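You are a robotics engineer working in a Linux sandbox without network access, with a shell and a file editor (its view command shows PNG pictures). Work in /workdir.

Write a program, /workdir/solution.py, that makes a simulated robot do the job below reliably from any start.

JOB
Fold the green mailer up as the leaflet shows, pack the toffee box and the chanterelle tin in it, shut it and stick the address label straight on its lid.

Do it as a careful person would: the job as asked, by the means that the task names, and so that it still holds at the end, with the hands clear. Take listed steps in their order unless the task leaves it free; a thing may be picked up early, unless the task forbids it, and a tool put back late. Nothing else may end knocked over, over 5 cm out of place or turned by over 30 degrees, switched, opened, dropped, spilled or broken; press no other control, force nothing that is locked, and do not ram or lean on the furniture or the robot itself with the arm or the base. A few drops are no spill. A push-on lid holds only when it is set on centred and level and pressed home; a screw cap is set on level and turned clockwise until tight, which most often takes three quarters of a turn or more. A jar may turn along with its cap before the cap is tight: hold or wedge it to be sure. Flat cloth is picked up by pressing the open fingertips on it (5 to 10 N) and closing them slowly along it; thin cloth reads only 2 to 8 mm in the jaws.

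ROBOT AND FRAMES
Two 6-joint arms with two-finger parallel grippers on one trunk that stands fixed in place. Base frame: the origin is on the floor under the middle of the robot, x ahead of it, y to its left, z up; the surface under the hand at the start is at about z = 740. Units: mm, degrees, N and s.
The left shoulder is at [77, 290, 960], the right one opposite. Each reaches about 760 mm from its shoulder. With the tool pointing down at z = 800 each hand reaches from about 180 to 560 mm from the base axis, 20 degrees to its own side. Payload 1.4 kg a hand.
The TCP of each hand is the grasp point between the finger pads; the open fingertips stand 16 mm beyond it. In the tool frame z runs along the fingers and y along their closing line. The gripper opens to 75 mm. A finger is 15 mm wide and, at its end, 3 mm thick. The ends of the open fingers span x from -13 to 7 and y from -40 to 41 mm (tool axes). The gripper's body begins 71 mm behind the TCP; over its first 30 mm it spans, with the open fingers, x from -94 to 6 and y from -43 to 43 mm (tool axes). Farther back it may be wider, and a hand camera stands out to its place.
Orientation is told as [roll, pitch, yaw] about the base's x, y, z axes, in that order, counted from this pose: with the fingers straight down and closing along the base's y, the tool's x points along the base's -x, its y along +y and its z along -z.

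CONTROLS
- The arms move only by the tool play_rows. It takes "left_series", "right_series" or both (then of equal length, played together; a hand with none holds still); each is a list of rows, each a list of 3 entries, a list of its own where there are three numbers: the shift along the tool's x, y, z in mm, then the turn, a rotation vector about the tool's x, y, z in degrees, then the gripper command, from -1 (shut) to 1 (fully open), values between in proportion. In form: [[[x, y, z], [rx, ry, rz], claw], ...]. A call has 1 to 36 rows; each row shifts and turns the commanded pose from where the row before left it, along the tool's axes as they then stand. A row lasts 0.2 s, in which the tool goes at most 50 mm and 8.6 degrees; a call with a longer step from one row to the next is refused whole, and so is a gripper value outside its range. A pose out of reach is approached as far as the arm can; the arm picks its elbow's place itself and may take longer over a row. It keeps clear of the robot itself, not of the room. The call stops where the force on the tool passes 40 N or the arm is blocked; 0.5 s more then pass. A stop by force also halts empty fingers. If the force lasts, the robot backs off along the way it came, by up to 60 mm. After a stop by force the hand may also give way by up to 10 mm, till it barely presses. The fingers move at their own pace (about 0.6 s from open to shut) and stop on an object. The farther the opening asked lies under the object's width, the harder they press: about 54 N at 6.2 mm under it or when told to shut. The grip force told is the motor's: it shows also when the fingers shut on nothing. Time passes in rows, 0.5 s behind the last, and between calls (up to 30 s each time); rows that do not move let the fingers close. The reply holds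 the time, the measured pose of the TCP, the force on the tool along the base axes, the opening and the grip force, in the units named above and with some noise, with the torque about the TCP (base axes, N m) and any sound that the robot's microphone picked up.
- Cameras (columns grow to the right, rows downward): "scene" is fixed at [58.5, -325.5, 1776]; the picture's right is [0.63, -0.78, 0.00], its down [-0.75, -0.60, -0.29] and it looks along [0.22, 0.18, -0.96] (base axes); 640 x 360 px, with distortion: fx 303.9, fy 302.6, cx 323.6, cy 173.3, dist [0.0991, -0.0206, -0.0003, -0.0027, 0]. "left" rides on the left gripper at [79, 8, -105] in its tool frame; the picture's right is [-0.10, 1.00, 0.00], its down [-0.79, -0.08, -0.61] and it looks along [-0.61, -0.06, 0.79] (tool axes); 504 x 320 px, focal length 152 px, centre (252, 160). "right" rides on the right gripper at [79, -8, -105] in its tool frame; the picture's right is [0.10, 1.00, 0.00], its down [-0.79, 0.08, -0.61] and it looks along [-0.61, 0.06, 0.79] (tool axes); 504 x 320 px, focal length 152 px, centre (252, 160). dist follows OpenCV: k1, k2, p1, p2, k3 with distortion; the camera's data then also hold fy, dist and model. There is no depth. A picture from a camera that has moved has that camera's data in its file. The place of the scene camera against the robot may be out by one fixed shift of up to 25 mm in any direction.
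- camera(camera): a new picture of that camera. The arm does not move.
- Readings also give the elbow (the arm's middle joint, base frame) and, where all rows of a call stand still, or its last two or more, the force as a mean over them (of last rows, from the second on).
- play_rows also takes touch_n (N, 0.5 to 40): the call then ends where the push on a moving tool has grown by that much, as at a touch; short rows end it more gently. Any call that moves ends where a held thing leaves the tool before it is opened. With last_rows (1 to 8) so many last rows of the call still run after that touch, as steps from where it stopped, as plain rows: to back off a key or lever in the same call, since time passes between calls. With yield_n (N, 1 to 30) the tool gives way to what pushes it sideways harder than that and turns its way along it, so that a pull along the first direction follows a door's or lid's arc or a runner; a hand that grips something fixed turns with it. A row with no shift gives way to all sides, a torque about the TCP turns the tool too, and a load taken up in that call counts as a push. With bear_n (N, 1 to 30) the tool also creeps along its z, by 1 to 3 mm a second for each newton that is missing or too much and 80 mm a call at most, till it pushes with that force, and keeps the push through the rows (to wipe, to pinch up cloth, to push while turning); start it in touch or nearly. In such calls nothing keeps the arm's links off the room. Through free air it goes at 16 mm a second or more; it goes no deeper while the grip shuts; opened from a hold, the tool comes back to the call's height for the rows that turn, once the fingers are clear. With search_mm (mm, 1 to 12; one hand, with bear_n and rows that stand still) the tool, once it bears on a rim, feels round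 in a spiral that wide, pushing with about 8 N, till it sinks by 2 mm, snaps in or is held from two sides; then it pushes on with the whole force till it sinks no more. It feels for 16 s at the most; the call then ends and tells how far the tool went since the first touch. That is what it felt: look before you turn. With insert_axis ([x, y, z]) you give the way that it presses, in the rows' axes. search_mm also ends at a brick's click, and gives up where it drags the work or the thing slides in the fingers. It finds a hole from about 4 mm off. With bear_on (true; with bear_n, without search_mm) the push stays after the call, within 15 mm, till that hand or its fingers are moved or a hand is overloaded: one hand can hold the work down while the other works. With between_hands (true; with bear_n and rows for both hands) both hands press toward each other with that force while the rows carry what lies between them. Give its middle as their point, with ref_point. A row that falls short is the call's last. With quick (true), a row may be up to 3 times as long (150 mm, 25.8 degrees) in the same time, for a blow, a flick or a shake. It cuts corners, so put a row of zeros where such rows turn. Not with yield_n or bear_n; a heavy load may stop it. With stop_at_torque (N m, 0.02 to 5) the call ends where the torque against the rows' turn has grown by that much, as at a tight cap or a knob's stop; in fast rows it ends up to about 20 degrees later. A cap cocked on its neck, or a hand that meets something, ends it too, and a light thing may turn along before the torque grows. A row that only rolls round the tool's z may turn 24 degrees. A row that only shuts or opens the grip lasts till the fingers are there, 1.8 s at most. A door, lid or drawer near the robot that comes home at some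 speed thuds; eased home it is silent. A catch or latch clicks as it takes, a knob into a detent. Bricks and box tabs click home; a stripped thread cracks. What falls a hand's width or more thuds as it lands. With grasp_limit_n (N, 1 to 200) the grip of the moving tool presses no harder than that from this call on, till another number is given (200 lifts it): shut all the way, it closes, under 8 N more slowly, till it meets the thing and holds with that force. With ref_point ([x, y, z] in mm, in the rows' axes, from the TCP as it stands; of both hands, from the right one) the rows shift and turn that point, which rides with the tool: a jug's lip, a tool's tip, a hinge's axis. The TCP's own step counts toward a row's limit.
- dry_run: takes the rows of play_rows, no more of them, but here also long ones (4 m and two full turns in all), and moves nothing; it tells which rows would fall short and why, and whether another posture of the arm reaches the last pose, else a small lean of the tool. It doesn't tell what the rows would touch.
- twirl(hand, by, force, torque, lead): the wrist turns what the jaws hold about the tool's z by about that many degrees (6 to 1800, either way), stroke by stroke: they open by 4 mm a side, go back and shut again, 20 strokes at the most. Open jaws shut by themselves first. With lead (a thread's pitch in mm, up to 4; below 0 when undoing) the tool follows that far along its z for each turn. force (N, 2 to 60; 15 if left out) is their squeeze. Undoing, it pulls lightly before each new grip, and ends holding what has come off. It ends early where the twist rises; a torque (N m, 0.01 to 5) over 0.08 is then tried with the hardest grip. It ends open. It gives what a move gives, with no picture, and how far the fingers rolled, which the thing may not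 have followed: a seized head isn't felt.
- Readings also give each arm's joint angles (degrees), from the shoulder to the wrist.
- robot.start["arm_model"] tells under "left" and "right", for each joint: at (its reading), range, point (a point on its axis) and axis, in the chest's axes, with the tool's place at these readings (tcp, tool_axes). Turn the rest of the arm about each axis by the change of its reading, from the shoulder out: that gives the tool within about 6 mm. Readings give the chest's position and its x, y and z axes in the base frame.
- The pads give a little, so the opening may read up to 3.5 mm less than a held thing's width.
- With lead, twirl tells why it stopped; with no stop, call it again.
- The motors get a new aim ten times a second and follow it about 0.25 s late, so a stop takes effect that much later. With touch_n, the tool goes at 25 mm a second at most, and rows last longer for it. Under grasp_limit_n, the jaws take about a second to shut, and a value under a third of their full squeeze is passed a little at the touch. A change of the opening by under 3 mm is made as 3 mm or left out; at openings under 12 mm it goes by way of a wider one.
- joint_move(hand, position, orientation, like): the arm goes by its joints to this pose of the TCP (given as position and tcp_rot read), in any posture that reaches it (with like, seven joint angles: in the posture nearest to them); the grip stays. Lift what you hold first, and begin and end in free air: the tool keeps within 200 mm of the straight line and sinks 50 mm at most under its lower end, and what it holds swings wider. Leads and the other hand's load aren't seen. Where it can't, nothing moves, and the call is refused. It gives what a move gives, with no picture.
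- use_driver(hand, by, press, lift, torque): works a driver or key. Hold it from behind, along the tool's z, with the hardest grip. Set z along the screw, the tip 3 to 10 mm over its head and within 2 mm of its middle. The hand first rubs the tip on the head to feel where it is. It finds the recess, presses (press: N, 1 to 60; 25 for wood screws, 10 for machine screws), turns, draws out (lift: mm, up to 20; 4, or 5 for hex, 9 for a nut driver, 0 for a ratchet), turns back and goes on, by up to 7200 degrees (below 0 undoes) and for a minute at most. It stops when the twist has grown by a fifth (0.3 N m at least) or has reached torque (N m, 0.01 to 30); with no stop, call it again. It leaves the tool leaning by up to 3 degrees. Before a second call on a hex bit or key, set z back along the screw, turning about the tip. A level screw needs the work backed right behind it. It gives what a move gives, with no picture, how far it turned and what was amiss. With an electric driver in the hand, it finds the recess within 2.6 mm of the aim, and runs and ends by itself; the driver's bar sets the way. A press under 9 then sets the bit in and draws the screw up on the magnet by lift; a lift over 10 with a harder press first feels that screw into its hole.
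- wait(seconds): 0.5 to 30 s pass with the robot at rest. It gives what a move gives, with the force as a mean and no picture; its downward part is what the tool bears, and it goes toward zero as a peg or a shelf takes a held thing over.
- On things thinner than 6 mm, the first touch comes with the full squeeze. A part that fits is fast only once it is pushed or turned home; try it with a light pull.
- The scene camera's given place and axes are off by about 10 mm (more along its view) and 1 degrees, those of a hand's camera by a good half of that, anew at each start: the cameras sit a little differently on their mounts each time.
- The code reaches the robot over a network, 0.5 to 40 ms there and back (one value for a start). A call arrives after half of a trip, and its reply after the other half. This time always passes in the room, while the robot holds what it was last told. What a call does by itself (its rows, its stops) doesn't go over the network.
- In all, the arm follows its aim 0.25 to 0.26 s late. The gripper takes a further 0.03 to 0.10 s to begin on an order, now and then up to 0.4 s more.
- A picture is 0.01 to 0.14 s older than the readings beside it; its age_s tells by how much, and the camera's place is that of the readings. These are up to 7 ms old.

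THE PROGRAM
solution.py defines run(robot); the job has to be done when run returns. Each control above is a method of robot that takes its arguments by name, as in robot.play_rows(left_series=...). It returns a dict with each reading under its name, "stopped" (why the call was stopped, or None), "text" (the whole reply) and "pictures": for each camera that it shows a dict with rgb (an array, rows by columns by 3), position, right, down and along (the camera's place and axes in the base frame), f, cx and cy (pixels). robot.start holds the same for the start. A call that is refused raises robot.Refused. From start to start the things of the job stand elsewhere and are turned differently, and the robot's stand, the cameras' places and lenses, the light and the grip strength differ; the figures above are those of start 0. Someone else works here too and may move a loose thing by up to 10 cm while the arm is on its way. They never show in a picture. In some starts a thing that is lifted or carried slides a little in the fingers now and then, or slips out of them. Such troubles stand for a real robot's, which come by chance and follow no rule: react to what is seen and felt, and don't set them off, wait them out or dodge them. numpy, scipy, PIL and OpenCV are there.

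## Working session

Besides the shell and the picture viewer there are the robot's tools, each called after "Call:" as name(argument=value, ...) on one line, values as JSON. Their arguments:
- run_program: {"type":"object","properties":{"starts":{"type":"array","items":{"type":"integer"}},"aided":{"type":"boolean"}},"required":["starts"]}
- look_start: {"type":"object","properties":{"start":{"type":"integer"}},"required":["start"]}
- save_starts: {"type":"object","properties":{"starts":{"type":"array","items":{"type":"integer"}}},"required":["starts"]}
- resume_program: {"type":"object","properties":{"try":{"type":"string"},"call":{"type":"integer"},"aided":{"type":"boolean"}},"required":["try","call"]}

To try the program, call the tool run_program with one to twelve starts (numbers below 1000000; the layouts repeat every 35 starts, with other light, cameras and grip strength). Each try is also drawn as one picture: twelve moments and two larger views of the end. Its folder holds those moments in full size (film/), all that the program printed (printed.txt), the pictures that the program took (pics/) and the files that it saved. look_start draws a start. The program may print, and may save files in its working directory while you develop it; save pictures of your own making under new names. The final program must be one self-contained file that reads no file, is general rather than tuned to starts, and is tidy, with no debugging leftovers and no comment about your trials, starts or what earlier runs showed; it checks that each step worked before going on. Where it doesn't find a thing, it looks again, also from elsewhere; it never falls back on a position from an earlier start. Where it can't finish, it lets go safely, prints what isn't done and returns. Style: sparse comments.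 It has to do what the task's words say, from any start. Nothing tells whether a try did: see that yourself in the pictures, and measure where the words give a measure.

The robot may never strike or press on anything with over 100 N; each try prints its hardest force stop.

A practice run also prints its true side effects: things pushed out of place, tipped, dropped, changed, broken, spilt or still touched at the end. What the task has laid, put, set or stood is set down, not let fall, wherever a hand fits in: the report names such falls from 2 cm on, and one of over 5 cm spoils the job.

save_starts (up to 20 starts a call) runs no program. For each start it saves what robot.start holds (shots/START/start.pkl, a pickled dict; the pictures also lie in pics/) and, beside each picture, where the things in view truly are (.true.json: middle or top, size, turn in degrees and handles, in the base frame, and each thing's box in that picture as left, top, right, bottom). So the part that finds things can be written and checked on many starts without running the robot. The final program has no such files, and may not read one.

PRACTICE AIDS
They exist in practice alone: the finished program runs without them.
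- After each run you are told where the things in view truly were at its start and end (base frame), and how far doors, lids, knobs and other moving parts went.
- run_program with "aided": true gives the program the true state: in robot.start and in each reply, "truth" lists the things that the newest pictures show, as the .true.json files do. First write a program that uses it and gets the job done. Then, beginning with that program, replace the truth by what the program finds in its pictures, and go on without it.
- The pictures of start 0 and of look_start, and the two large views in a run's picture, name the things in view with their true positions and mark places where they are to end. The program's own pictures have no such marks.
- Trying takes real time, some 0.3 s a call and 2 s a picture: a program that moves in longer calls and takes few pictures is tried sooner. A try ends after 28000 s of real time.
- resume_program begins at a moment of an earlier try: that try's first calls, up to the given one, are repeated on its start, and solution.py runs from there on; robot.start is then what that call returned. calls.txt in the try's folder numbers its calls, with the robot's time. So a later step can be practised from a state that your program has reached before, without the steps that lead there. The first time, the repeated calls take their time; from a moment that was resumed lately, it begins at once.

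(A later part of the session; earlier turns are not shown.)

```bash
cd /workdir; wc -l src/*.py; cat solution.py
```

```text
  380 src/a_base.py
  406 src/b_vision.py
  281 src/c_moves.py
  130 src/d_plan.py
  276 src/e_bench.py
  429 src/f_job.py
 1902 total
exec(open('/workdir/dev/harness.py').read())
def run(robot):
    r=Rec(robot); J=Job(r); RR[0]=r; J.survey(); H=J.hands; a=H.left
    J.stand_by(RIGHT); e=J.mailer.place-truth(r)
    for ori in ((5,35,0,0),(5,35,90,0),(10,0,0,0),(5,15,90,0),(5,35,45,0),(5,35,90,10),(5,50,90,0),(5,20,0,0)):
        out=[]
        for d in (vec(0,70,0),vec(0,-70,0)):
            t0=truth(r); c=vec(*(t0+e)[:2],0)
            P=lambda p,z,F=(0,0,0): BASE.put([pose(p+z*Z,*ori[:3],ori[3],F)])[0]
            H.travel({a:[P(c,45)]}); H.go(a,[P(c,10),P(c,2),P(c,2,(0,0,-10))],8); p0=a.now.p; t0=truth(r)
            H.go(a,[P(c+d*k,2,(0,0,-10)) for k in (.5,1)],10); p1=a.now.p; t1=truth(r); F=r.last['left_contact_force']; off=p1-a.goal.p
            H.go(a,[a.now._replace(gap=ori[3]),shifted(a.now._replace(gap=ori[3]),30*Z)],10)
            out.append(f'finger {(p1-p0)[1]:.0f} card {(t1-t0)} off {off.round()} F {np.round(F)} give {a.give(a.goal,Y):.1f}')
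        log(ori,*out,sep='\n   ')
    r.save()
```

```bash
cd /workdir; cat src/a_base.py src/c_moves.py
```

```text
"""Fold the green mailer, pack it, shut it and stick the address label on its lid."""
from collections import namedtuple
from functools import lru_cache

import cv2
import numpy as np
from scipy.ndimage import map_coordinates
from scipy.spatial import ConvexHull, cKDTree
from scipy.spatial.transform import Rotation

TABLE = 740.0
X, Y, Z = np.eye(3)
POINTING_DOWN = np.diag([-1.0, 1.0, -1.0])
TIP = np.array([1.5, 0.0, 16.0])
OPEN = 75.0
JOINT_STIFFNESS = np.array([400, 360, 300, 14, 14, 11.0])  # N m / rad
TILTS = np.array(sorted(range(-30, 55, 5), key=abs))[:, None]
PLATFORM_FRONT, PLATFORM_BOTTOM, PLATFORM_TOP = 162, 785, 850


class Setback(Exception):
    """Something went wrong; the step may be tried again."""


# ---------------------------------------------------------------- geometry

def vec(*values):
    return np.array(values, float)


def sin(deg):
    return np.sin(np.radians(deg))


def cos(deg):
    return np.cos(np.radians(deg))


def wrap(deg):
    return (deg + 180) % 360 - 180


def norm(v):
    return np.linalg.norm(v, axis=-1)


def turn(axis, deg=None):
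    """Rotation about an axis; without an angle the axis is a rotation vector in degrees."""
    length = norm(axis)
    if length < 1e-9:
        return np.eye(3)
    x, y, z = np.asarray(axis) / length
    cross = np.array([[0, -z, y], [z, 0, -x], [-y, x, 0]])
    deg = length if deg is None else deg
    return np.eye(3) + sin(deg) * cross + (1 - cos(deg)) * cross @ cross


def rotvec(R):
    return Rotation.from_matrix(R).as_rotvec(degrees=True)


def grid(*axes):
    return np.stack(np.meshgrid(*axes, indexing="ij"), -1).reshape(-1, len(axes))


def block(xs, ys, zs):
    return grid(xs, ys, zs).astype(float)


def interpolated(keys, spacing=(15, 15, 6)):
    parts = [np.linspace(a, b, int(np.abs((b - a) / spacing).max()) + 2)[1:] for a, b in zip(keys, keys[1:])]
    return np.vstack([keys[0], *parts])


Pose = namedtuple("Pose", "p R gap force")


def pose(at, pitch=0, lean=0, yaw=0, gap=0, force=(0, 0, 0), finger=0):
    """A fingertip pose, told for the left hand; the right hand takes its mirror image.

    The tip leads away from the robot by pitch and toward the other hand by lean; yaw swings
    the camera outward. With finger = -1 or 1 the place is that of one finger, not the middle.
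    """
    axis = vec(np.tan(np.radians(pitch)), -np.tan(np.radians(lean)), -1)
    tilt = turn(np.cross(-Z, axis), np.degrees(np.arccos(1 / norm(axis))))
    R = tilt @ turn(Z, -yaw) @ POINTING_DOWN
    return Pose(vec(*at) - finger * gap / 2 * R[:, 1], R, gap, vec(*force))


def shifted(p, by, **changes):
    return p._replace(p=p.p + by, **changes)


class Frame:
    def __init__(self, origin, R):
        self.origin, self.R = origin, R

    @classmethod
    def on_table(cls, x, y, heading, height=0):
        return cls(vec(x, y, TABLE + height), turn(Z, heading))

    @property
    def heading(self):
        return np.degrees(np.arctan2(self.R[1, 0], self.R[0, 0]))

    @property
    def place(self):
        return vec(*self.origin[:2], self.heading)

    def world(self, points):
        return np.asarray(points, float) @ self.R.T + self.origin

    def local(self, points):
        return (np.asarray(points, float) - self.origin) @ self.R

    def sub(self, at=(0, 0, 0), axis=Z, deg=0):
        return Frame(self.world(at), self.R @ turn(axis, deg))

    def put(self, poses, side=1):
        m = vec(1, side, 1)
        return [Pose(self.world(p.p * m), self.R @ (p.R * np.outer(m, m)), p.gap, self.R @ (p.force * m))
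                for p in poses]


BASE = Frame.on_table(0, 0, 0)


def camera_frame(picture):
    axes = np.array([picture[name] for name in ("right", "down", "along")]).T
    return Frame(vec(*picture["position"]), Rotation.from_matrix(axes).as_matrix())


def gripper_parts(gap):
    """Corners of the gripper's convex parts, in the tool's axes from the fingertip."""
    outline = [(-3.5, 16, 2.5), (-13, 4, 5), (-30, -15, 10), (-52, -41, 19), (-91, -53, 27)]
    parts = [np.vstack([block([x, 7], [s * gap / 2, s * min(gap / 2 + thick, 62)], [z]) for x, z, thick in pair])
             for s in (1, -1) for pair in (outline[:4], outline[3:])]
    parts += [block([-94, 8], [-48, 48], [-62, -90]), block([-73, -13], [-30, 30], [-90, -200]),
              block([0, 80], [-8, 8], [-110, -124]), block([72, 100], [-22, 22], [-100, -128])]
    return [part - TIP for part in parts]


@lru_cache(maxsize=None)
def gripper_shape(gap):
    """Points on the gripper, and the faces of each of its parts."""
    parts = gripper_parts(gap)
    points = [(part + np.roll(part, shift, 0)) / 2 for part in parts for shift in (0, 1, 4)]
    return np.vstack(points), [ConvexHull(part).equations for part in parts]


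def gripper_points(poses):
    return np.vstack([gripper_shape(round(p.gap))[0] @ p.R.T + p.p for p in poses])


def clearance(p, points):
    """How far the gripper keeps from the points, at least."""
    local = (points - p.p) @ p.R
    local = np.vstack([local[norm(local) < 260], 260 * Z])
    return min((local @ faces[:, :3].T + faces[:, 3]).max(1).min() for faces in gripper_shape(round(p.gap))[1])


# -------------------------------------------------------------------- arms

class Arm:
    """Kinematics of one arm, with the joint and camera offsets found by calibration."""

    def __init__(self, start, name):
        self.name, self.side = name, 1 if name == "left" else -1
        model, chest = start["arm_model"][name], np.array(start["chest position"])
        used = [0, 1, 3, 4, 5, 6]
        points, axes = np.array(model["point"])[used] + chest, np.array(model["axis"])[used]
        tcp, R = np.array(model["tcp"]) + chest, np.array(model["tool_axes"]).T
        wrist = points[5] + axes[5] * ((points[4] - points[5]) @ axes[5])
        self.base = points[0] * (1, 1, 0)
        self.shoulder = vec(norm((points[1] - self.base)[:2]), 0, points[1][2])
        self.links = norm(np.diff([points[1], points[2], points[3], wrist], axis=0))
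        self.hand = (tcp - wrist) @ R + TIP
        self.limits = np.tile([-360.0, 360.0], (6, 1))
        now = self.inverse(tcp + R @ TIP, R)[0]
        sense = np.sign((self.forward(now)[3] * axes).sum(1))[:, None]
        span = np.array(model["range"])[used] - np.array(model["at"])[used, None]
        self.limits = np.sort(now[:, None] + sense * span)
        self.offsets, self.mount, self.stand = np.zeros(6), np.zeros(6), Frame(np.zeros(3), np.eye(3))
        self.table = None  # the table's colour in this arm's camera
        self.read(start)
        self.command, self.goal = self.reading, self.now
        tip, R = self.reading
        camera = camera_frame(start["pictures"][name])
        self.seat = Frame((camera.origin - tip) @ R, R.T @ camera.R)

    def forward(self, q):
        """Fingertip, tool axes, joint places and joint axes at these angles."""
        swing = turn(Z, q[0])
        places = [self.base, self.base + swing @ self.shoulder]
        for length, slope in zip(self.links, np.cumsum(q[1:4])):
            places.append(places[-1] + swing @ vec(sin(slope), 0, cos(slope)) * length)
        wrist = swing @ turn(Y, slope)
        R = wrist @ turn(X, q[4]) @ turn(Z, q[5])
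        axes = [Z] + [swing[:, 1]] * 3 + [wrist[:, 0], R[:, 2]]
        return places[-1] + R @ self.hand, R, np.array(places + places[-1:]), np.array(axes)

    def inverse(self, p, R):
        """Joint angles and their least distance from a limit; takes stacks of poses too."""
        w = p - R @ self.hand - self.base
        swing = np.arctan2(w[..., 1], w[..., 0])
        c, s = np.cos(swing)[..., None], np.sin(swing)[..., None]
        ahead, across = c * R[..., 0, :] + s * R[..., 1, :], c * R[..., 1, :] - s * R[..., 0, :]
        slope = np.arctan2(ahead[..., 2], R[..., 2, 2]) % (2 * np.pi)
        a, b, last = self.links
        r = norm(w[..., :2]) - self.shoulder[0] - last * np.sin(slope)
        z = w[..., 2] - self.shoulder[2] - last * np.cos(slope)
        bend = np.arccos(np.clip((r * r + z * z - a * a - b * b) / (2 * a * b), -1, 1))
        upper = np.arctan2(r, z) - np.arctan2(b * np.sin(bend), a + b * np.cos(bend))
        q = np.degrees(np.stack([swing, upper, bend, slope - upper - bend, -np.arcsin(across[..., 2].clip(-1, 1)),
                                 np.arctan2(across[..., 0], across[..., 1])], -1))
        margin = np.minimum(q - self.limits[:, 0], self.limits[:, 1] - q).min(-1)
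        return q, np.minimum(margin, (a + b - np.hypot(r, z)) / 2)

    def solve(self, p, R):
        """Motor angles that truly bring the fingertip to this pose, and their margin."""
        q, margin = self.inverse(self.stand.local(p), self.stand.R.T @ R)
        q = q - self.offsets
        return q, np.minimum(margin, np.minimum(q - self.limits[:, 0], self.limits[:, 1] - q).min(-1))

    def margin(self, poses):
        return self.solve(np.array([p.p for p in poses]), np.array([p.R for p in poses]))[1].min()

    def aim(self, goal):
        """Motor angles for a pose, wound up so that the soft joints push with its force."""
        q = self.solve(goal.p, goal.R)[0]
        tip, _, places, axes = self.forward(q)
        return q + np.degrees(np.cross(axes, (tip - places) / 1000) @ goal.force / JOINT_STIFFNESS)

    def give(self, goal, way):
        """By how many millimetres a newton more winds the joints up along a way."""
        tips = [self.forward(self.aim(goal._replace(force=force)))[0] for force in (way, 0 * way)]
        return (tips[0] - tips[1]) @ way

    def true_pose(self, q):
        tip, R = self.forward(q + self.offsets)[:2]
        return Pose(self.stand.world(tip), self.stand.R @ R, self.gap, np.zeros(3))

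    @property
    def now(self):
        return self.true_pose(self.joints)

    def read(self, reply):
        R = Rotation.from_euler("xyz", reply[self.name + "_tcp_rot"], degrees=True).as_matrix() @ POINTING_DOWN
        self.reading = np.array(reply[self.name + "_position"]) + R @ TIP, R
        self.joints = self.inverse(*self.reading)[0]
        self.gap = reply[self.name + "_finger_gap"]

    def eased(self, poses):
        """The poses, tilted as little as brings them well within reach."""
        out = np.mean([p.p for p in poses], 0) - self.base
        tilts = Rotation.from_rotvec(TILTS * np.cross(out, Z) / norm(out[:2]), degrees=True).as_matrix()
        margins = self.solve(np.array([p.p for p in poses]), tilts[:, None] @ np.array([p.R for p in poses]))[1]
        return [p._replace(R=tilts[np.minimum(margins.min(1), 10).argmax()] @ p.R) for p in poses]

    def sweep(self, poses):
        """The poses that the hand passes on its way, joint by joint, through these."""
        angles, gap = [self.solve(p.p, p.R)[0] for p in poses], max(p.gap for p in poses)
        return [self.true_pose(q)._replace(gap=gap) for q in interpolated(angles, (2.5, 2.5, 3, 6, 6, 8))]

    def hull(self):
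        """Convex parts of the gripper and the arm where they are now."""
        p = self.now
        joints = self.stand.world(self.forward(self.joints + self.offsets)[2][1:5])
        cube = block([-42, 42], [-42, 42], [-42, 42])
        return ([part @ p.R.T + p.p for part in gripper_parts(self.gap)]
                + [np.vstack([a + cube, b + cube]) for a, b in zip(joints, joints[1:])])


class Hands:
    """Plays fingertip poses on both arms and keeps track of what they were last told."""

    def __init__(self, robot):
        self.robot = robot
        self.left, self.right = self.arms = [Arm(robot.start, name) for name in ("left", "right")]
        self.heard = ""

    def update(self, reply):
        for arm in self.arms:
            arm.read(reply)
        self.heard += "".join(line for line in reply.get("text", "").splitlines() if line.startswith("heard"))
        return reply

    def other(self, arm):
        return self.right if arm is self.left else self.left

    def wait(self, seconds):
        self.update(self.robot.wait(seconds=seconds))

    def go(self, arm, poses, step=15, **options):
        return self.play({arm: self.straight(arm, poses, step)}, **options)

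    def go_both(self, paths, step=15):
        return self.play({arm: self.straight(arm, poses, step) for arm, poses in paths.items()})

    def travel(self, paths):
        """Moves through free air, joint by joint, so that the way is always within reach."""
        return self.play({arm: self.by_joints(arm, poses) for arm, poses in paths.items()})

    def grip(self, arm, gap, **options):
        return self.go(arm, [arm.goal._replace(gap=gap)], **options)

    def drive(self, arm, poses, step, most):
        """Follows poses against a resistance, pushing harder or softer where the fingertip stays behind or ahead."""
        extra = 0
        for p in poses:
            way = p.force / norm(p.force)
            if not self.go(arm, [p._replace(force=p.force + extra * way)], step):
                return False
            extra = np.clip(extra + 0.8 * (p.p - arm.now.p) @ way / arm.give(p, way), -most / 2, most)
        return True

    @staticmethod
    def between(start, end, step):
        spin = rotvec(start[1].T @ end[1])
        n = int(max(norm(end[0] - start[0]) / step, norm(spin) / 8)) + 1
        return [(start[0] + (end[0] - start[0]) * t, start[1] @ turn(spin * t)) for t in np.arange(1, n + 1) / n]

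    def straight(self, arm, poses, step):
        path, last = [], arm.command
        for arm.goal in poses:
            end = arm.forward(arm.aim(arm.goal))[:2]
            path += [(*p, arm.goal.gap) for p in self.between(last, end, step)]
            last = end
        return path

    def by_joints(self, arm, poses):
        path, last = [], arm.command
        for arm.goal in poses:
            q0, q1 = arm.inverse(*last)[0], arm.aim(arm.goal)
            n = int(np.abs((q1 - q0) * (1.5, 1.5, 1.5, 1, 1, 1)).max() / 7) + 1
            for q in np.linspace(q0, q1, n + 1)[1:]:
                path += [(*p, arm.goal.gap) for p in self.between(last, arm.forward(q)[:2], 46)]
                last = path[-1][:2]
        return path

    @staticmethod
    def rows(arm, path):
        rows, (p0, R0) = [], arm.command
        for p, R, gap in path:
            shift = ((p - R @ TIP) - (p0 - R0 @ TIP)) @ R0
            rows.append([shift.tolist(), rotvec(R0.T @ R).tolist(), float(np.clip(gap / OPEN * 2 - 1, -1, 1))])
            p0, R0 = p, R
        return rows

    def play(self, paths, **options):
        """Plays the paths together; False if a hand was stopped for good or fell short."""
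        for _ in range(4):
            n = max(map(len, paths.values()))
            paths = {arm: path + path[-1:] * (n - len(path)) for arm, path in paths.items()}
            for first in range(0, n, 36):
                part = {arm: path[first:first + 36] for arm, path in paths.items()}
                series = {arm.name + "_series": self.rows(arm, path) for arm, path in part.items()}
                reply = self.update(self.robot.play_rows(**series, **options))
                for arm, path in part.items():
                    arm.command = path[-1][:2]
                short = "short by" in reply["text"]
                if reply["stopped"] or short:
                    break
            else:
                return True
            # After a stop the robot counts further rows from where the hands are.
            for arm in self.arms if reply["stopped"] else part:
                arm.command = arm.reading
            if short or "left the tool" not in reply["stopped"]:
                return False
            done = first + np.argmin(sum(norm([p[0] - arm.reading[0] for p in path]) for arm, path in part.items()))
            paths = {arm: self.between_rows(arm, path[done:]) for arm, path in paths.items()}
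            for arm in set(self.arms) - set(paths):
                paths[arm] = self.straight(arm, [arm.goal], 15)
        return False

    def between_rows(self, arm, path):
        return [(*p, path[0][2]) for p in self.between(arm.command, path[0], 15)] + path[1:]


# --------------------------------------------------------------- the moves
# Told for the left hand, in the mailer's frame unless another is given.

LEFT, RIGHT = 1, -1
LOCAL = Frame(np.zeros(3), np.eye(3))
SIDEWAYS = LOCAL.sub((0, 30, 0), Z, -90)


class Stroke:
    """One piece of handwork: through the air to hover, then enter, work and leave."""

    def __init__(self, side, hover, enter, work=(), leave=(), frame=LOCAL, step=12):
        self.side, self.step = side, step
        self.hover, self.enter, self.work, self.leave = (frame.put(p, side) for p in (hover, enter, work, leave))
        self.poses = self.hover + self.enter + self.work + self.leave


def level(y, z, lean, push=0, down=0, pitch=0):
    return pose((0, y, z), pitch, lean, force=(0, -push, -down))


def behind(hinge, angle, radius, lean, force=0, pitch=0):
    """The finger behind a wall that stands at this angle, pushing it on."""
    return level(hinge + radius * cos(angle) + 4 * sin(angle), radius * sin(angle) - 4 * cos(angle), lean,
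                 force * sin(angle), -force * cos(angle), pitch)


def hold_down(side, y, lean):
    return Stroke(side, [level(y, 70, lean)], [level(y, 25, lean)],
                  [level(y, 8, lean), level(y, 3, lean, 0, 5), level(y, 3, lean, 0, 12), level(y, 3, lean, 2, 22)],
                  [level(y, 3, lean), level(y + 5, 85, lean)], SIDEWAYS, 8)


def nudge(side, hinge, length):
    """Lifts a flat flap by friction on its edge, so that it keeps a gap for a finger."""
    def lifting(angle, push):
        return level(hinge + 2 + length * cos(angle), 2 + length * sin(angle), min(-12, -2 - angle), push)

    edge = hinge + length
    return Stroke(side, [level(edge + 19, 60, -5)],
                  [level(edge + 18, 25, -12), level(edge + 9, 6, -12), level(edge + 9, 0, -12, 0, 12)],
                  [level(edge + 8, 0, -12, 0, 4), level(edge + 2, 0, -12, 3, 4), level(edge + 2, 0, -12, 12, 4)]
                  + [lifting(angle, 12) for angle in np.linspace(0, 27, 8)[1:]],
                  [lifting(18, 6.6), lifting(9, 3.3), lifting(4, 0), level(edge + 18, 15, -12)], SIDEWAYS)


FRONT_HOLD, FRONT_NUDGE = hold_down(LEFT, 18, 45), nudge(RIGHT, HALF_DEPTH, WALL)
FRONT_RAISE = Stroke(
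    RIGHT, [level(135, 40, 35)], [level(135, 15, 35), level(124.5, 2, 35), level(112.5, 2, 35)],
    [behind(HALF_DEPTH, angle, 52, 35, 4) for angle in (20, 40, 60, 80, 100, 120, 135, 146)],
    [behind(HALF_DEPTH, *spec) for spec in ((120, 52, 35, 2), (95, 52, 35), (70, 55, 35))] + [level(106, 95, 20)],
    SIDEWAYS, 15)
TUCK_HOLD, TUCK_NUDGE = hold_down(RIGHT, -170, 45), nudge(LEFT, TUCK_HINGE, TUCK)
BACK_HOLD = hold_down(RIGHT, 19, 19)
BACK_RAISE = Stroke(
    LEFT, [level(297, 40, 35)], [level(297, 15, 35), level(286.5, 2, 35), level(270.5, 2, 35)],
    [behind(HALF_DEPTH, *spec) for spec in (
        (15, 210, 35, 1), (30, 205, 45, 1), (45, 200, 60, 1), (60, 185, 63, 1), (72, 130, 63, 2), (78, 80, 58, 3),
        (85, 50, 55, 5), (100, 50, 53, 6))], [], SIDEWAYS, 15)


def crease_back(depth):
    """Presses the leaning back wall on down, so far that it springs back to upright."""
    pressing = zip((112, 124, 135, 145, 153, depth - 3, depth, depth, depth), (7, 9, 11, 13, 15, 17, 18, 18, 18))
    return Stroke(LEFT, [], [], [behind(HALF_DEPTH, angle, 50, 50, force) for angle, force in pressing],
                  [behind(HALF_DEPTH, *spec) for spec in ((140, 50, 50, 6), (120, 50, 50, 2), (95, 50, 52), (70, 50, 58))]
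                  + [level(147, 35, 55), level(235, 60, 40), level(260, 130, 15)], SIDEWAYS, 8)


def pinch_front(side, lean):
    def at(x, z, gap, down=0):
        return pose((x, 45 + (z - 29) * sin(lean), z), 0, lean, 90, gap, (0, 0, -down))
    return Stroke(side, [at(-62, 95, 36)], [at(-60, 29, 36)], [at(-60, 29, 0), at(-HALF_DEPTH, 29, 0, 8)],
                  [at(-HALF_DEPTH, 29, 36), at(-60, 105, 36)], step=15)


LEFT_PINCH, RIGHT_PINCH = pinch_front(LEFT, 15), pinch_front(RIGHT, 40)


def fold_ear(side, end, angle=0):
    """end: 1 for the back ear, -1 for the front one; angle: how it stands."""
    def at(angle, force=0, radius=38):
        return pose((end * (HALF_DEPTH - radius * sin(angle - 10)), 90 + radius * cos(angle - 10), 13),
                    np.interp(angle, [45, 120], [15, 30]) if end > 0 else 30, np.interp(angle, [-40, 20], [52, 45]),
                    force=(-end * force * cos(angle), -force * sin(angle), 0))

    first = min(angle, 0) - 22
    outside = at(first - 3, 0, 60)
    return Stroke(side, [pose((outside.p[0], 175, 45), 25, 50)], [outside, at(first)],
                  [at(a, 2) for a in np.linspace(first + 15, 142, 12)],
                  [at(110, 1), at(90, 0, 42), at(70, 0, 52), at(90)._replace(p=vec(0, 150, 50))], step=15)


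def level_ear(back):
    """Draws the back wall upright by its left ear, which would else stand in the side wall's way."""
    def at(angle, gap, z=40, down=0):
        return LOCAL.sub((HALF_DEPTH, 0, 0), Y, 90 - angle).put([pose((-36, 91, z), 33, gap=gap, force=(0, 0, -down))])[0]
    return Stroke(LEFT, [at(back, 45, 100)], [at(back, 45), at(back, 0)], [at(92, 0, down=2)],
                  [at(92, 30), at(88, 30, 100)], step=10)


def slip_under(side):
    return Stroke(side, [level(245, 45, 35, pitch=10)], [level(238, 6, 35, pitch=10), level(207, 5, 35, pitch=10)])


def roll_wall(side):
    """Raises the outer wall and rolls the inner one over it with the open jaws.

    They sink as they shut, so that the finger's friction draws the inner wall down to its slots.
    """
    def rolling(angle, lean, gap):
        return pose((0, 89 - 42 * sin(angle) + 5 * cos(angle), WALL + 42 * cos(angle) + 5 * sin(angle)), 30, lean, 0, gap,
                    (0, -3 * cos(angle), -3 * sin(angle)), finger=-1)

    return Stroke(
        side, [],
        [behind(HALF_WIDTH, angle, 105, lean, force, pitch) for angle, pitch, lean, force in (
            (15, 10, 35, 1), (30, 10, 40, 1), (45, 15, 50, 1), (60, 20, 50, 1), (75, 25, 45, 1), (90, 30, 35, 2))]
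        + [rolling(*spec) for spec in ((0, 35, 15), (5, 33, 30), (10, 30, 45), (15, 27, 60), (20, 24, 74), (30, 20, 74),
                                       (45, 15, 74), (60, 10, 74), (75, 5, 74), (90, 0, 74), (100, 0, 74))],
        [pose((0, 89.5, z), 30, gap=gap, force=(0, 0, -2)) for z, gap in (
            (45, 74), (32, 74), (24, 74), (23, 55), (22, 40), (21, 30), (19, 23), (16, 18), (13, 14), (10, 0))],
        [pose((0, 89.5, 12), 30, gap=40), pose((-10, 89.5, 85), 25, gap=40)], step=8)


def press_ridge(side):
    def at(z, down=0):
        return pose((-10, 89.5, z), 25, force=(0, 0, -down))
    return Stroke(side, [at(90)], [at(LID_HEIGHT)], [at(LID_HEIGHT, 20)], [at(95)], step=5)


SIDE_HOLD = Stroke(LEFT, [pose((-10, 89.5, 90), 30, gap=45)], [pose((0, 89.5, 30), 30, gap=45)],
                   [pose((0, 89.5, 30), 30), pose((0, 89.5, 30), 30, -3, force=(0, 0, -6))],
                   [pose((0, 89.5, 30), 30, gap=45), pose((-10, 89.5, 95), 30, gap=45)], step=15)


def pick_up(tilt, gap):
    """In a frame whose y runs along the thing."""
    def at(z, gap):
        return pose((0, 0, z), 0, tilt, 90, gap)
    return Stroke(LEFT, [at(95, gap)], [at(35, gap), at(8, gap)], [at(8, 0)], [at(110, 0)])


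def lay_in(tilt, height, gap):
    def at(x, y, z, gap=0, down=0):
        return pose((x, y, z), 0, tilt, 90, gap, (0, 0, -down))
    return Stroke(LEFT, [at(-10, 220, 110)], [at(-5, 0, 95)], [at(0, 0, height + 20), at(0, 0, height + 8, down=2)],
                  [at(0, 0, height + 8, gap), at(0, 0, 100, gap)])


def lid_frame(angle):
    """z runs up the lid, x out of its top; angle 0 is upright, 90 shut."""
    return LOCAL.sub((HALF_DEPTH, 0, 62.5), Y, -angle)


LID_WORK = 15


def at_lid_side(x, y, z, gap=0, force=(0, 0, 0), finger=0):
    return pose((x, y, z), 0, 66, 90, gap, force, finger)


def grab_lid(angle):
    """Takes the lid by its side and swings it from this angle to where its flaps are folded."""
    lid = lid_frame(angle)
    swing = zip(np.linspace(angle, LID_WORK, 8), [0] + [2] * 6 + [8])
    return Stroke(RIGHT, lid.put([pose((10, 150, 60), 15, 60, 90, 70)]),
                  lid.put([pose((10, 110, 50), 8, 64, 90, 70), at_lid_side(8, 68, 42, 70), at_lid_side(0, 68, 42, 30),
                           at_lid_side(0, 68, 42)]),
                  [lid_frame(a).put([at_lid_side(0, 68, 42, force=(0, 0, -down))])[0] for a, down in swing],
                  lid_frame(LID_WORK).put([at_lid_side(0, 68, 42, 40), at_lid_side(0, 165, 80, 40)]), step=15)


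def curling(angle, radius, force):
    """Inner finger's place across and beyond a lid flap's hinge, its push, and the opening that clears the lid."""
    force *= np.interp(angle, [-10, 15, 100, 130], [0, 1, 1, 0.7])
    return (4 * cos(angle) - radius * sin(angle), radius * cos(angle) + 4 * sin(angle),
            -force * cos(angle), -force * sin(angle), 60 if angle <= 90 else min(60, radius * sin(angle) + 22))


def fold_tuck():
    """The flap is left short of a right angle: its spring against the front wall keeps the lid shut."""
    def at(angle, radius=40, force=7.5):
        x, z, fx, fz, gap = curling(angle, radius, force)
        return pose((x, 20, LID_DEPTH + z), 5, 12, 90, gap, (fx, 0, fz), finger=-1)

    return Stroke(LEFT, [pose((30, 30, 180), 5, 12, 90, 60, finger=-1)], [at(-30)], [at(angle) for angle in np.linspace(-15, 127, 10)],
                  [at(95, 40, 2), at(70, 40, 0), at(40, 50, 0), pose((0, 60, 180), 5, 12, 90, 60, finger=-1)],
                  lid_frame(LID_WORK), 10)


def fold_wing(side):
    def at(angle, radius, force):
        x, y, fx, fy, gap = curling(angle, radius, force)
        return at_lid_side(x, LID_HALF_WIDTH + y, 43, gap, (fx, fy, 0), finger=-1)

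    return Stroke(side, [at_lid_side(40, 165, 70, 50, finger=-1)],
                  [at_lid_side(38, 118, 43, 50, finger=-1)]
                  + [at(angle, np.interp(angle, [70, 130], [38, 28]), 5) for angle in range(-15, 136, 15)],
                  [at_lid_side(-6, 60, 43, 24), at_lid_side(-1.5, 57, 43), at_lid_side(-1.5, 57, 43, force=(0, 0, -8))],
                  [at(150, 25, 0), at(120, 25, 0), at(90, 25, 0), pose((-25, 150, 70), 10, 60, 90, 50, finger=-1)],
                  lid_frame(LID_WORK), 10)


def on_ridge(z, down=0):
    return pose((-10, 89.5 + max(z - 70, 0), z), 10, 45, force=(0, 0, -down))


RIDGE_HOLD = Stroke(LEFT, [on_ridge(110)], [on_ridge(70), on_ridge(65)], [on_ridge(65, down) for down in (5, 12, 24)],
                    [on_ridge(65, 8), on_ridge(65), on_ridge(110)], step=6)


def tuck_in(lid, tuck):
    """One finger draws the lid down by its flap and bends that past the front wall; the other backs the lid."""
    def at(lid, tuck, slack, push=0, pull=0, above=0):
        flap, pitch = lid_frame(lid).sub((0, 0, LID_DEPTH), Y, -tuck), max(lid - 32, 8)
        gap = (33 * sin(tuck) + 3) / cos(lid - pitch) + slack
        return pose(flap.world((2.5 + above, -5, 33)), pitch, 27, 90, gap, flap.R @ (-push, 0, pull), finger=-1)

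    closing = [at(angle, 86, 12, 4, 0.5) for angle in np.arange(lid + 3, 46, 7)]
    return Stroke(RIGHT, [at(lid, tuck, 20, above=40)], [at(lid, tuck, 20, above=10)] + closing,
                  [at(*spec) for spec in ((48, 90, 10, 4.5, 0), (49, 100, 5, 5, 1), (50, 110, 2, 5.5, 2), (52, 116, 0, 5.5, 3),
                                          (56, 116, 0, 5.5, 3), (62, 116, 0, 5.5, 3), (68, 115, 0, 5.5, 3))], step=8)


def press_lid():
    """The rear finger takes the lid on down while the front one passes outside the box."""
    def at(lid, pitch, gap, force, above=0):
        frame = lid_frame(lid)
        return pose(frame.world((2.5 + above, -5, 76)), pitch, 27, 90, gap, -force * frame.R[:, 0], finger=1)

    return Stroke(RIGHT, [at(70, 15, OPEN, 0, 45)], [at(70, 15, OPEN, 0, 10)],
                  [at(*spec) for spec in ((71, 25, 42, 5), (74, 15, 52, 6), (77, 15, 70, 7), (84, 15, 70, 9),
                                          (90, 15, 70, 11), (90, 15, 70, 18))],
                  [at(90, 15, 70, 0), at(90, 15, 70, 0, 60)], step=6)


def peel(pitch, yaw):
    """In the label's frame: the near finger bends the tab up, the jaws take it and draw the label off."""
    def at(x, z, gap):
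        return pose((TAB - LABEL_LENGTH / 2 + x, 0, z), pitch, 0, yaw, gap, finger=-np.sign(yaw))
    return Stroke(RIGHT, [at(-42, 70, 60)], [at(-38, -18, 60), at(-18, -18, 60)],
                  [at(-14, -8, 50), at(-10, 0, 35), at(-6, 5, 20), at(-4, 7, 10), at(-3, 7, 0)],
                  [at(-3, 20, 0), at(10, 50, 0), at(35, 85, 0), at(35, 130, 0)], step=5)


LABEL_PLACE = vec(0, -19, LID_HEIGHT)


def lay_label(yaw):
    """The hanging label's far edge sticks first; the hand then sinks toward the front and slips off."""
    R = LOCAL.put([pose((0, 0, 0), 25, 0, yaw)], RIGHT)[0].R
    touch = (LABEL_PLACE + X * LABEL_LENGTH / 2 - R @ (97 * Z)) * (1, -1, 1)

    def at(x, z, gap=0):
        return pose((touch[0] + x, touch[1], LID_HEIGHT + z), 25, 0, yaw, gap)

    high = touch[2] - LID_HEIGHT
    return Stroke(RIGHT, [at(0, high + 30)], [at(0, high + 8), at(0, high - 3)],
                  [at(-10, 75), at(-24, 53), at(-36, 32), at(-44, 17)],
                  [at(-44, 17, 16), at(-58, 11, 16), at(-66, 9, 16), at(-90, 9, 16), at(-110, 70, 16)], step=4)


def on_lid(x, y, z, down=0):
    return pose((x, y, LID_HEIGHT + z), 0, 55, 90, force=(0, 0, -down))


BOX_HOLD = Stroke(LEFT, [on_lid(35, 130, 70)], [on_lid(35, 62, 12), on_lid(35, 62, -2)], [on_lid(35, 62, -2, 12)],
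                  [on_lid(35, 62, -2), on_lid(35, 70, 40)], step=8)


def wipe(across):
    y = LABEL_PLACE[1] + across
    return Stroke(LEFT, [on_lid(45, y, 30)], [on_lid(45, y, 5), on_lid(45, y, 0, 6)], [on_lid(-50, y, 0, 6)],
                  [on_lid(-50, y, 30)], step=10)


def beside_box(out, z, push=0):
    return pose((0, HALF_WIDTH + 3 + out, z), 0, 20, force=(0, -push, 0))
```

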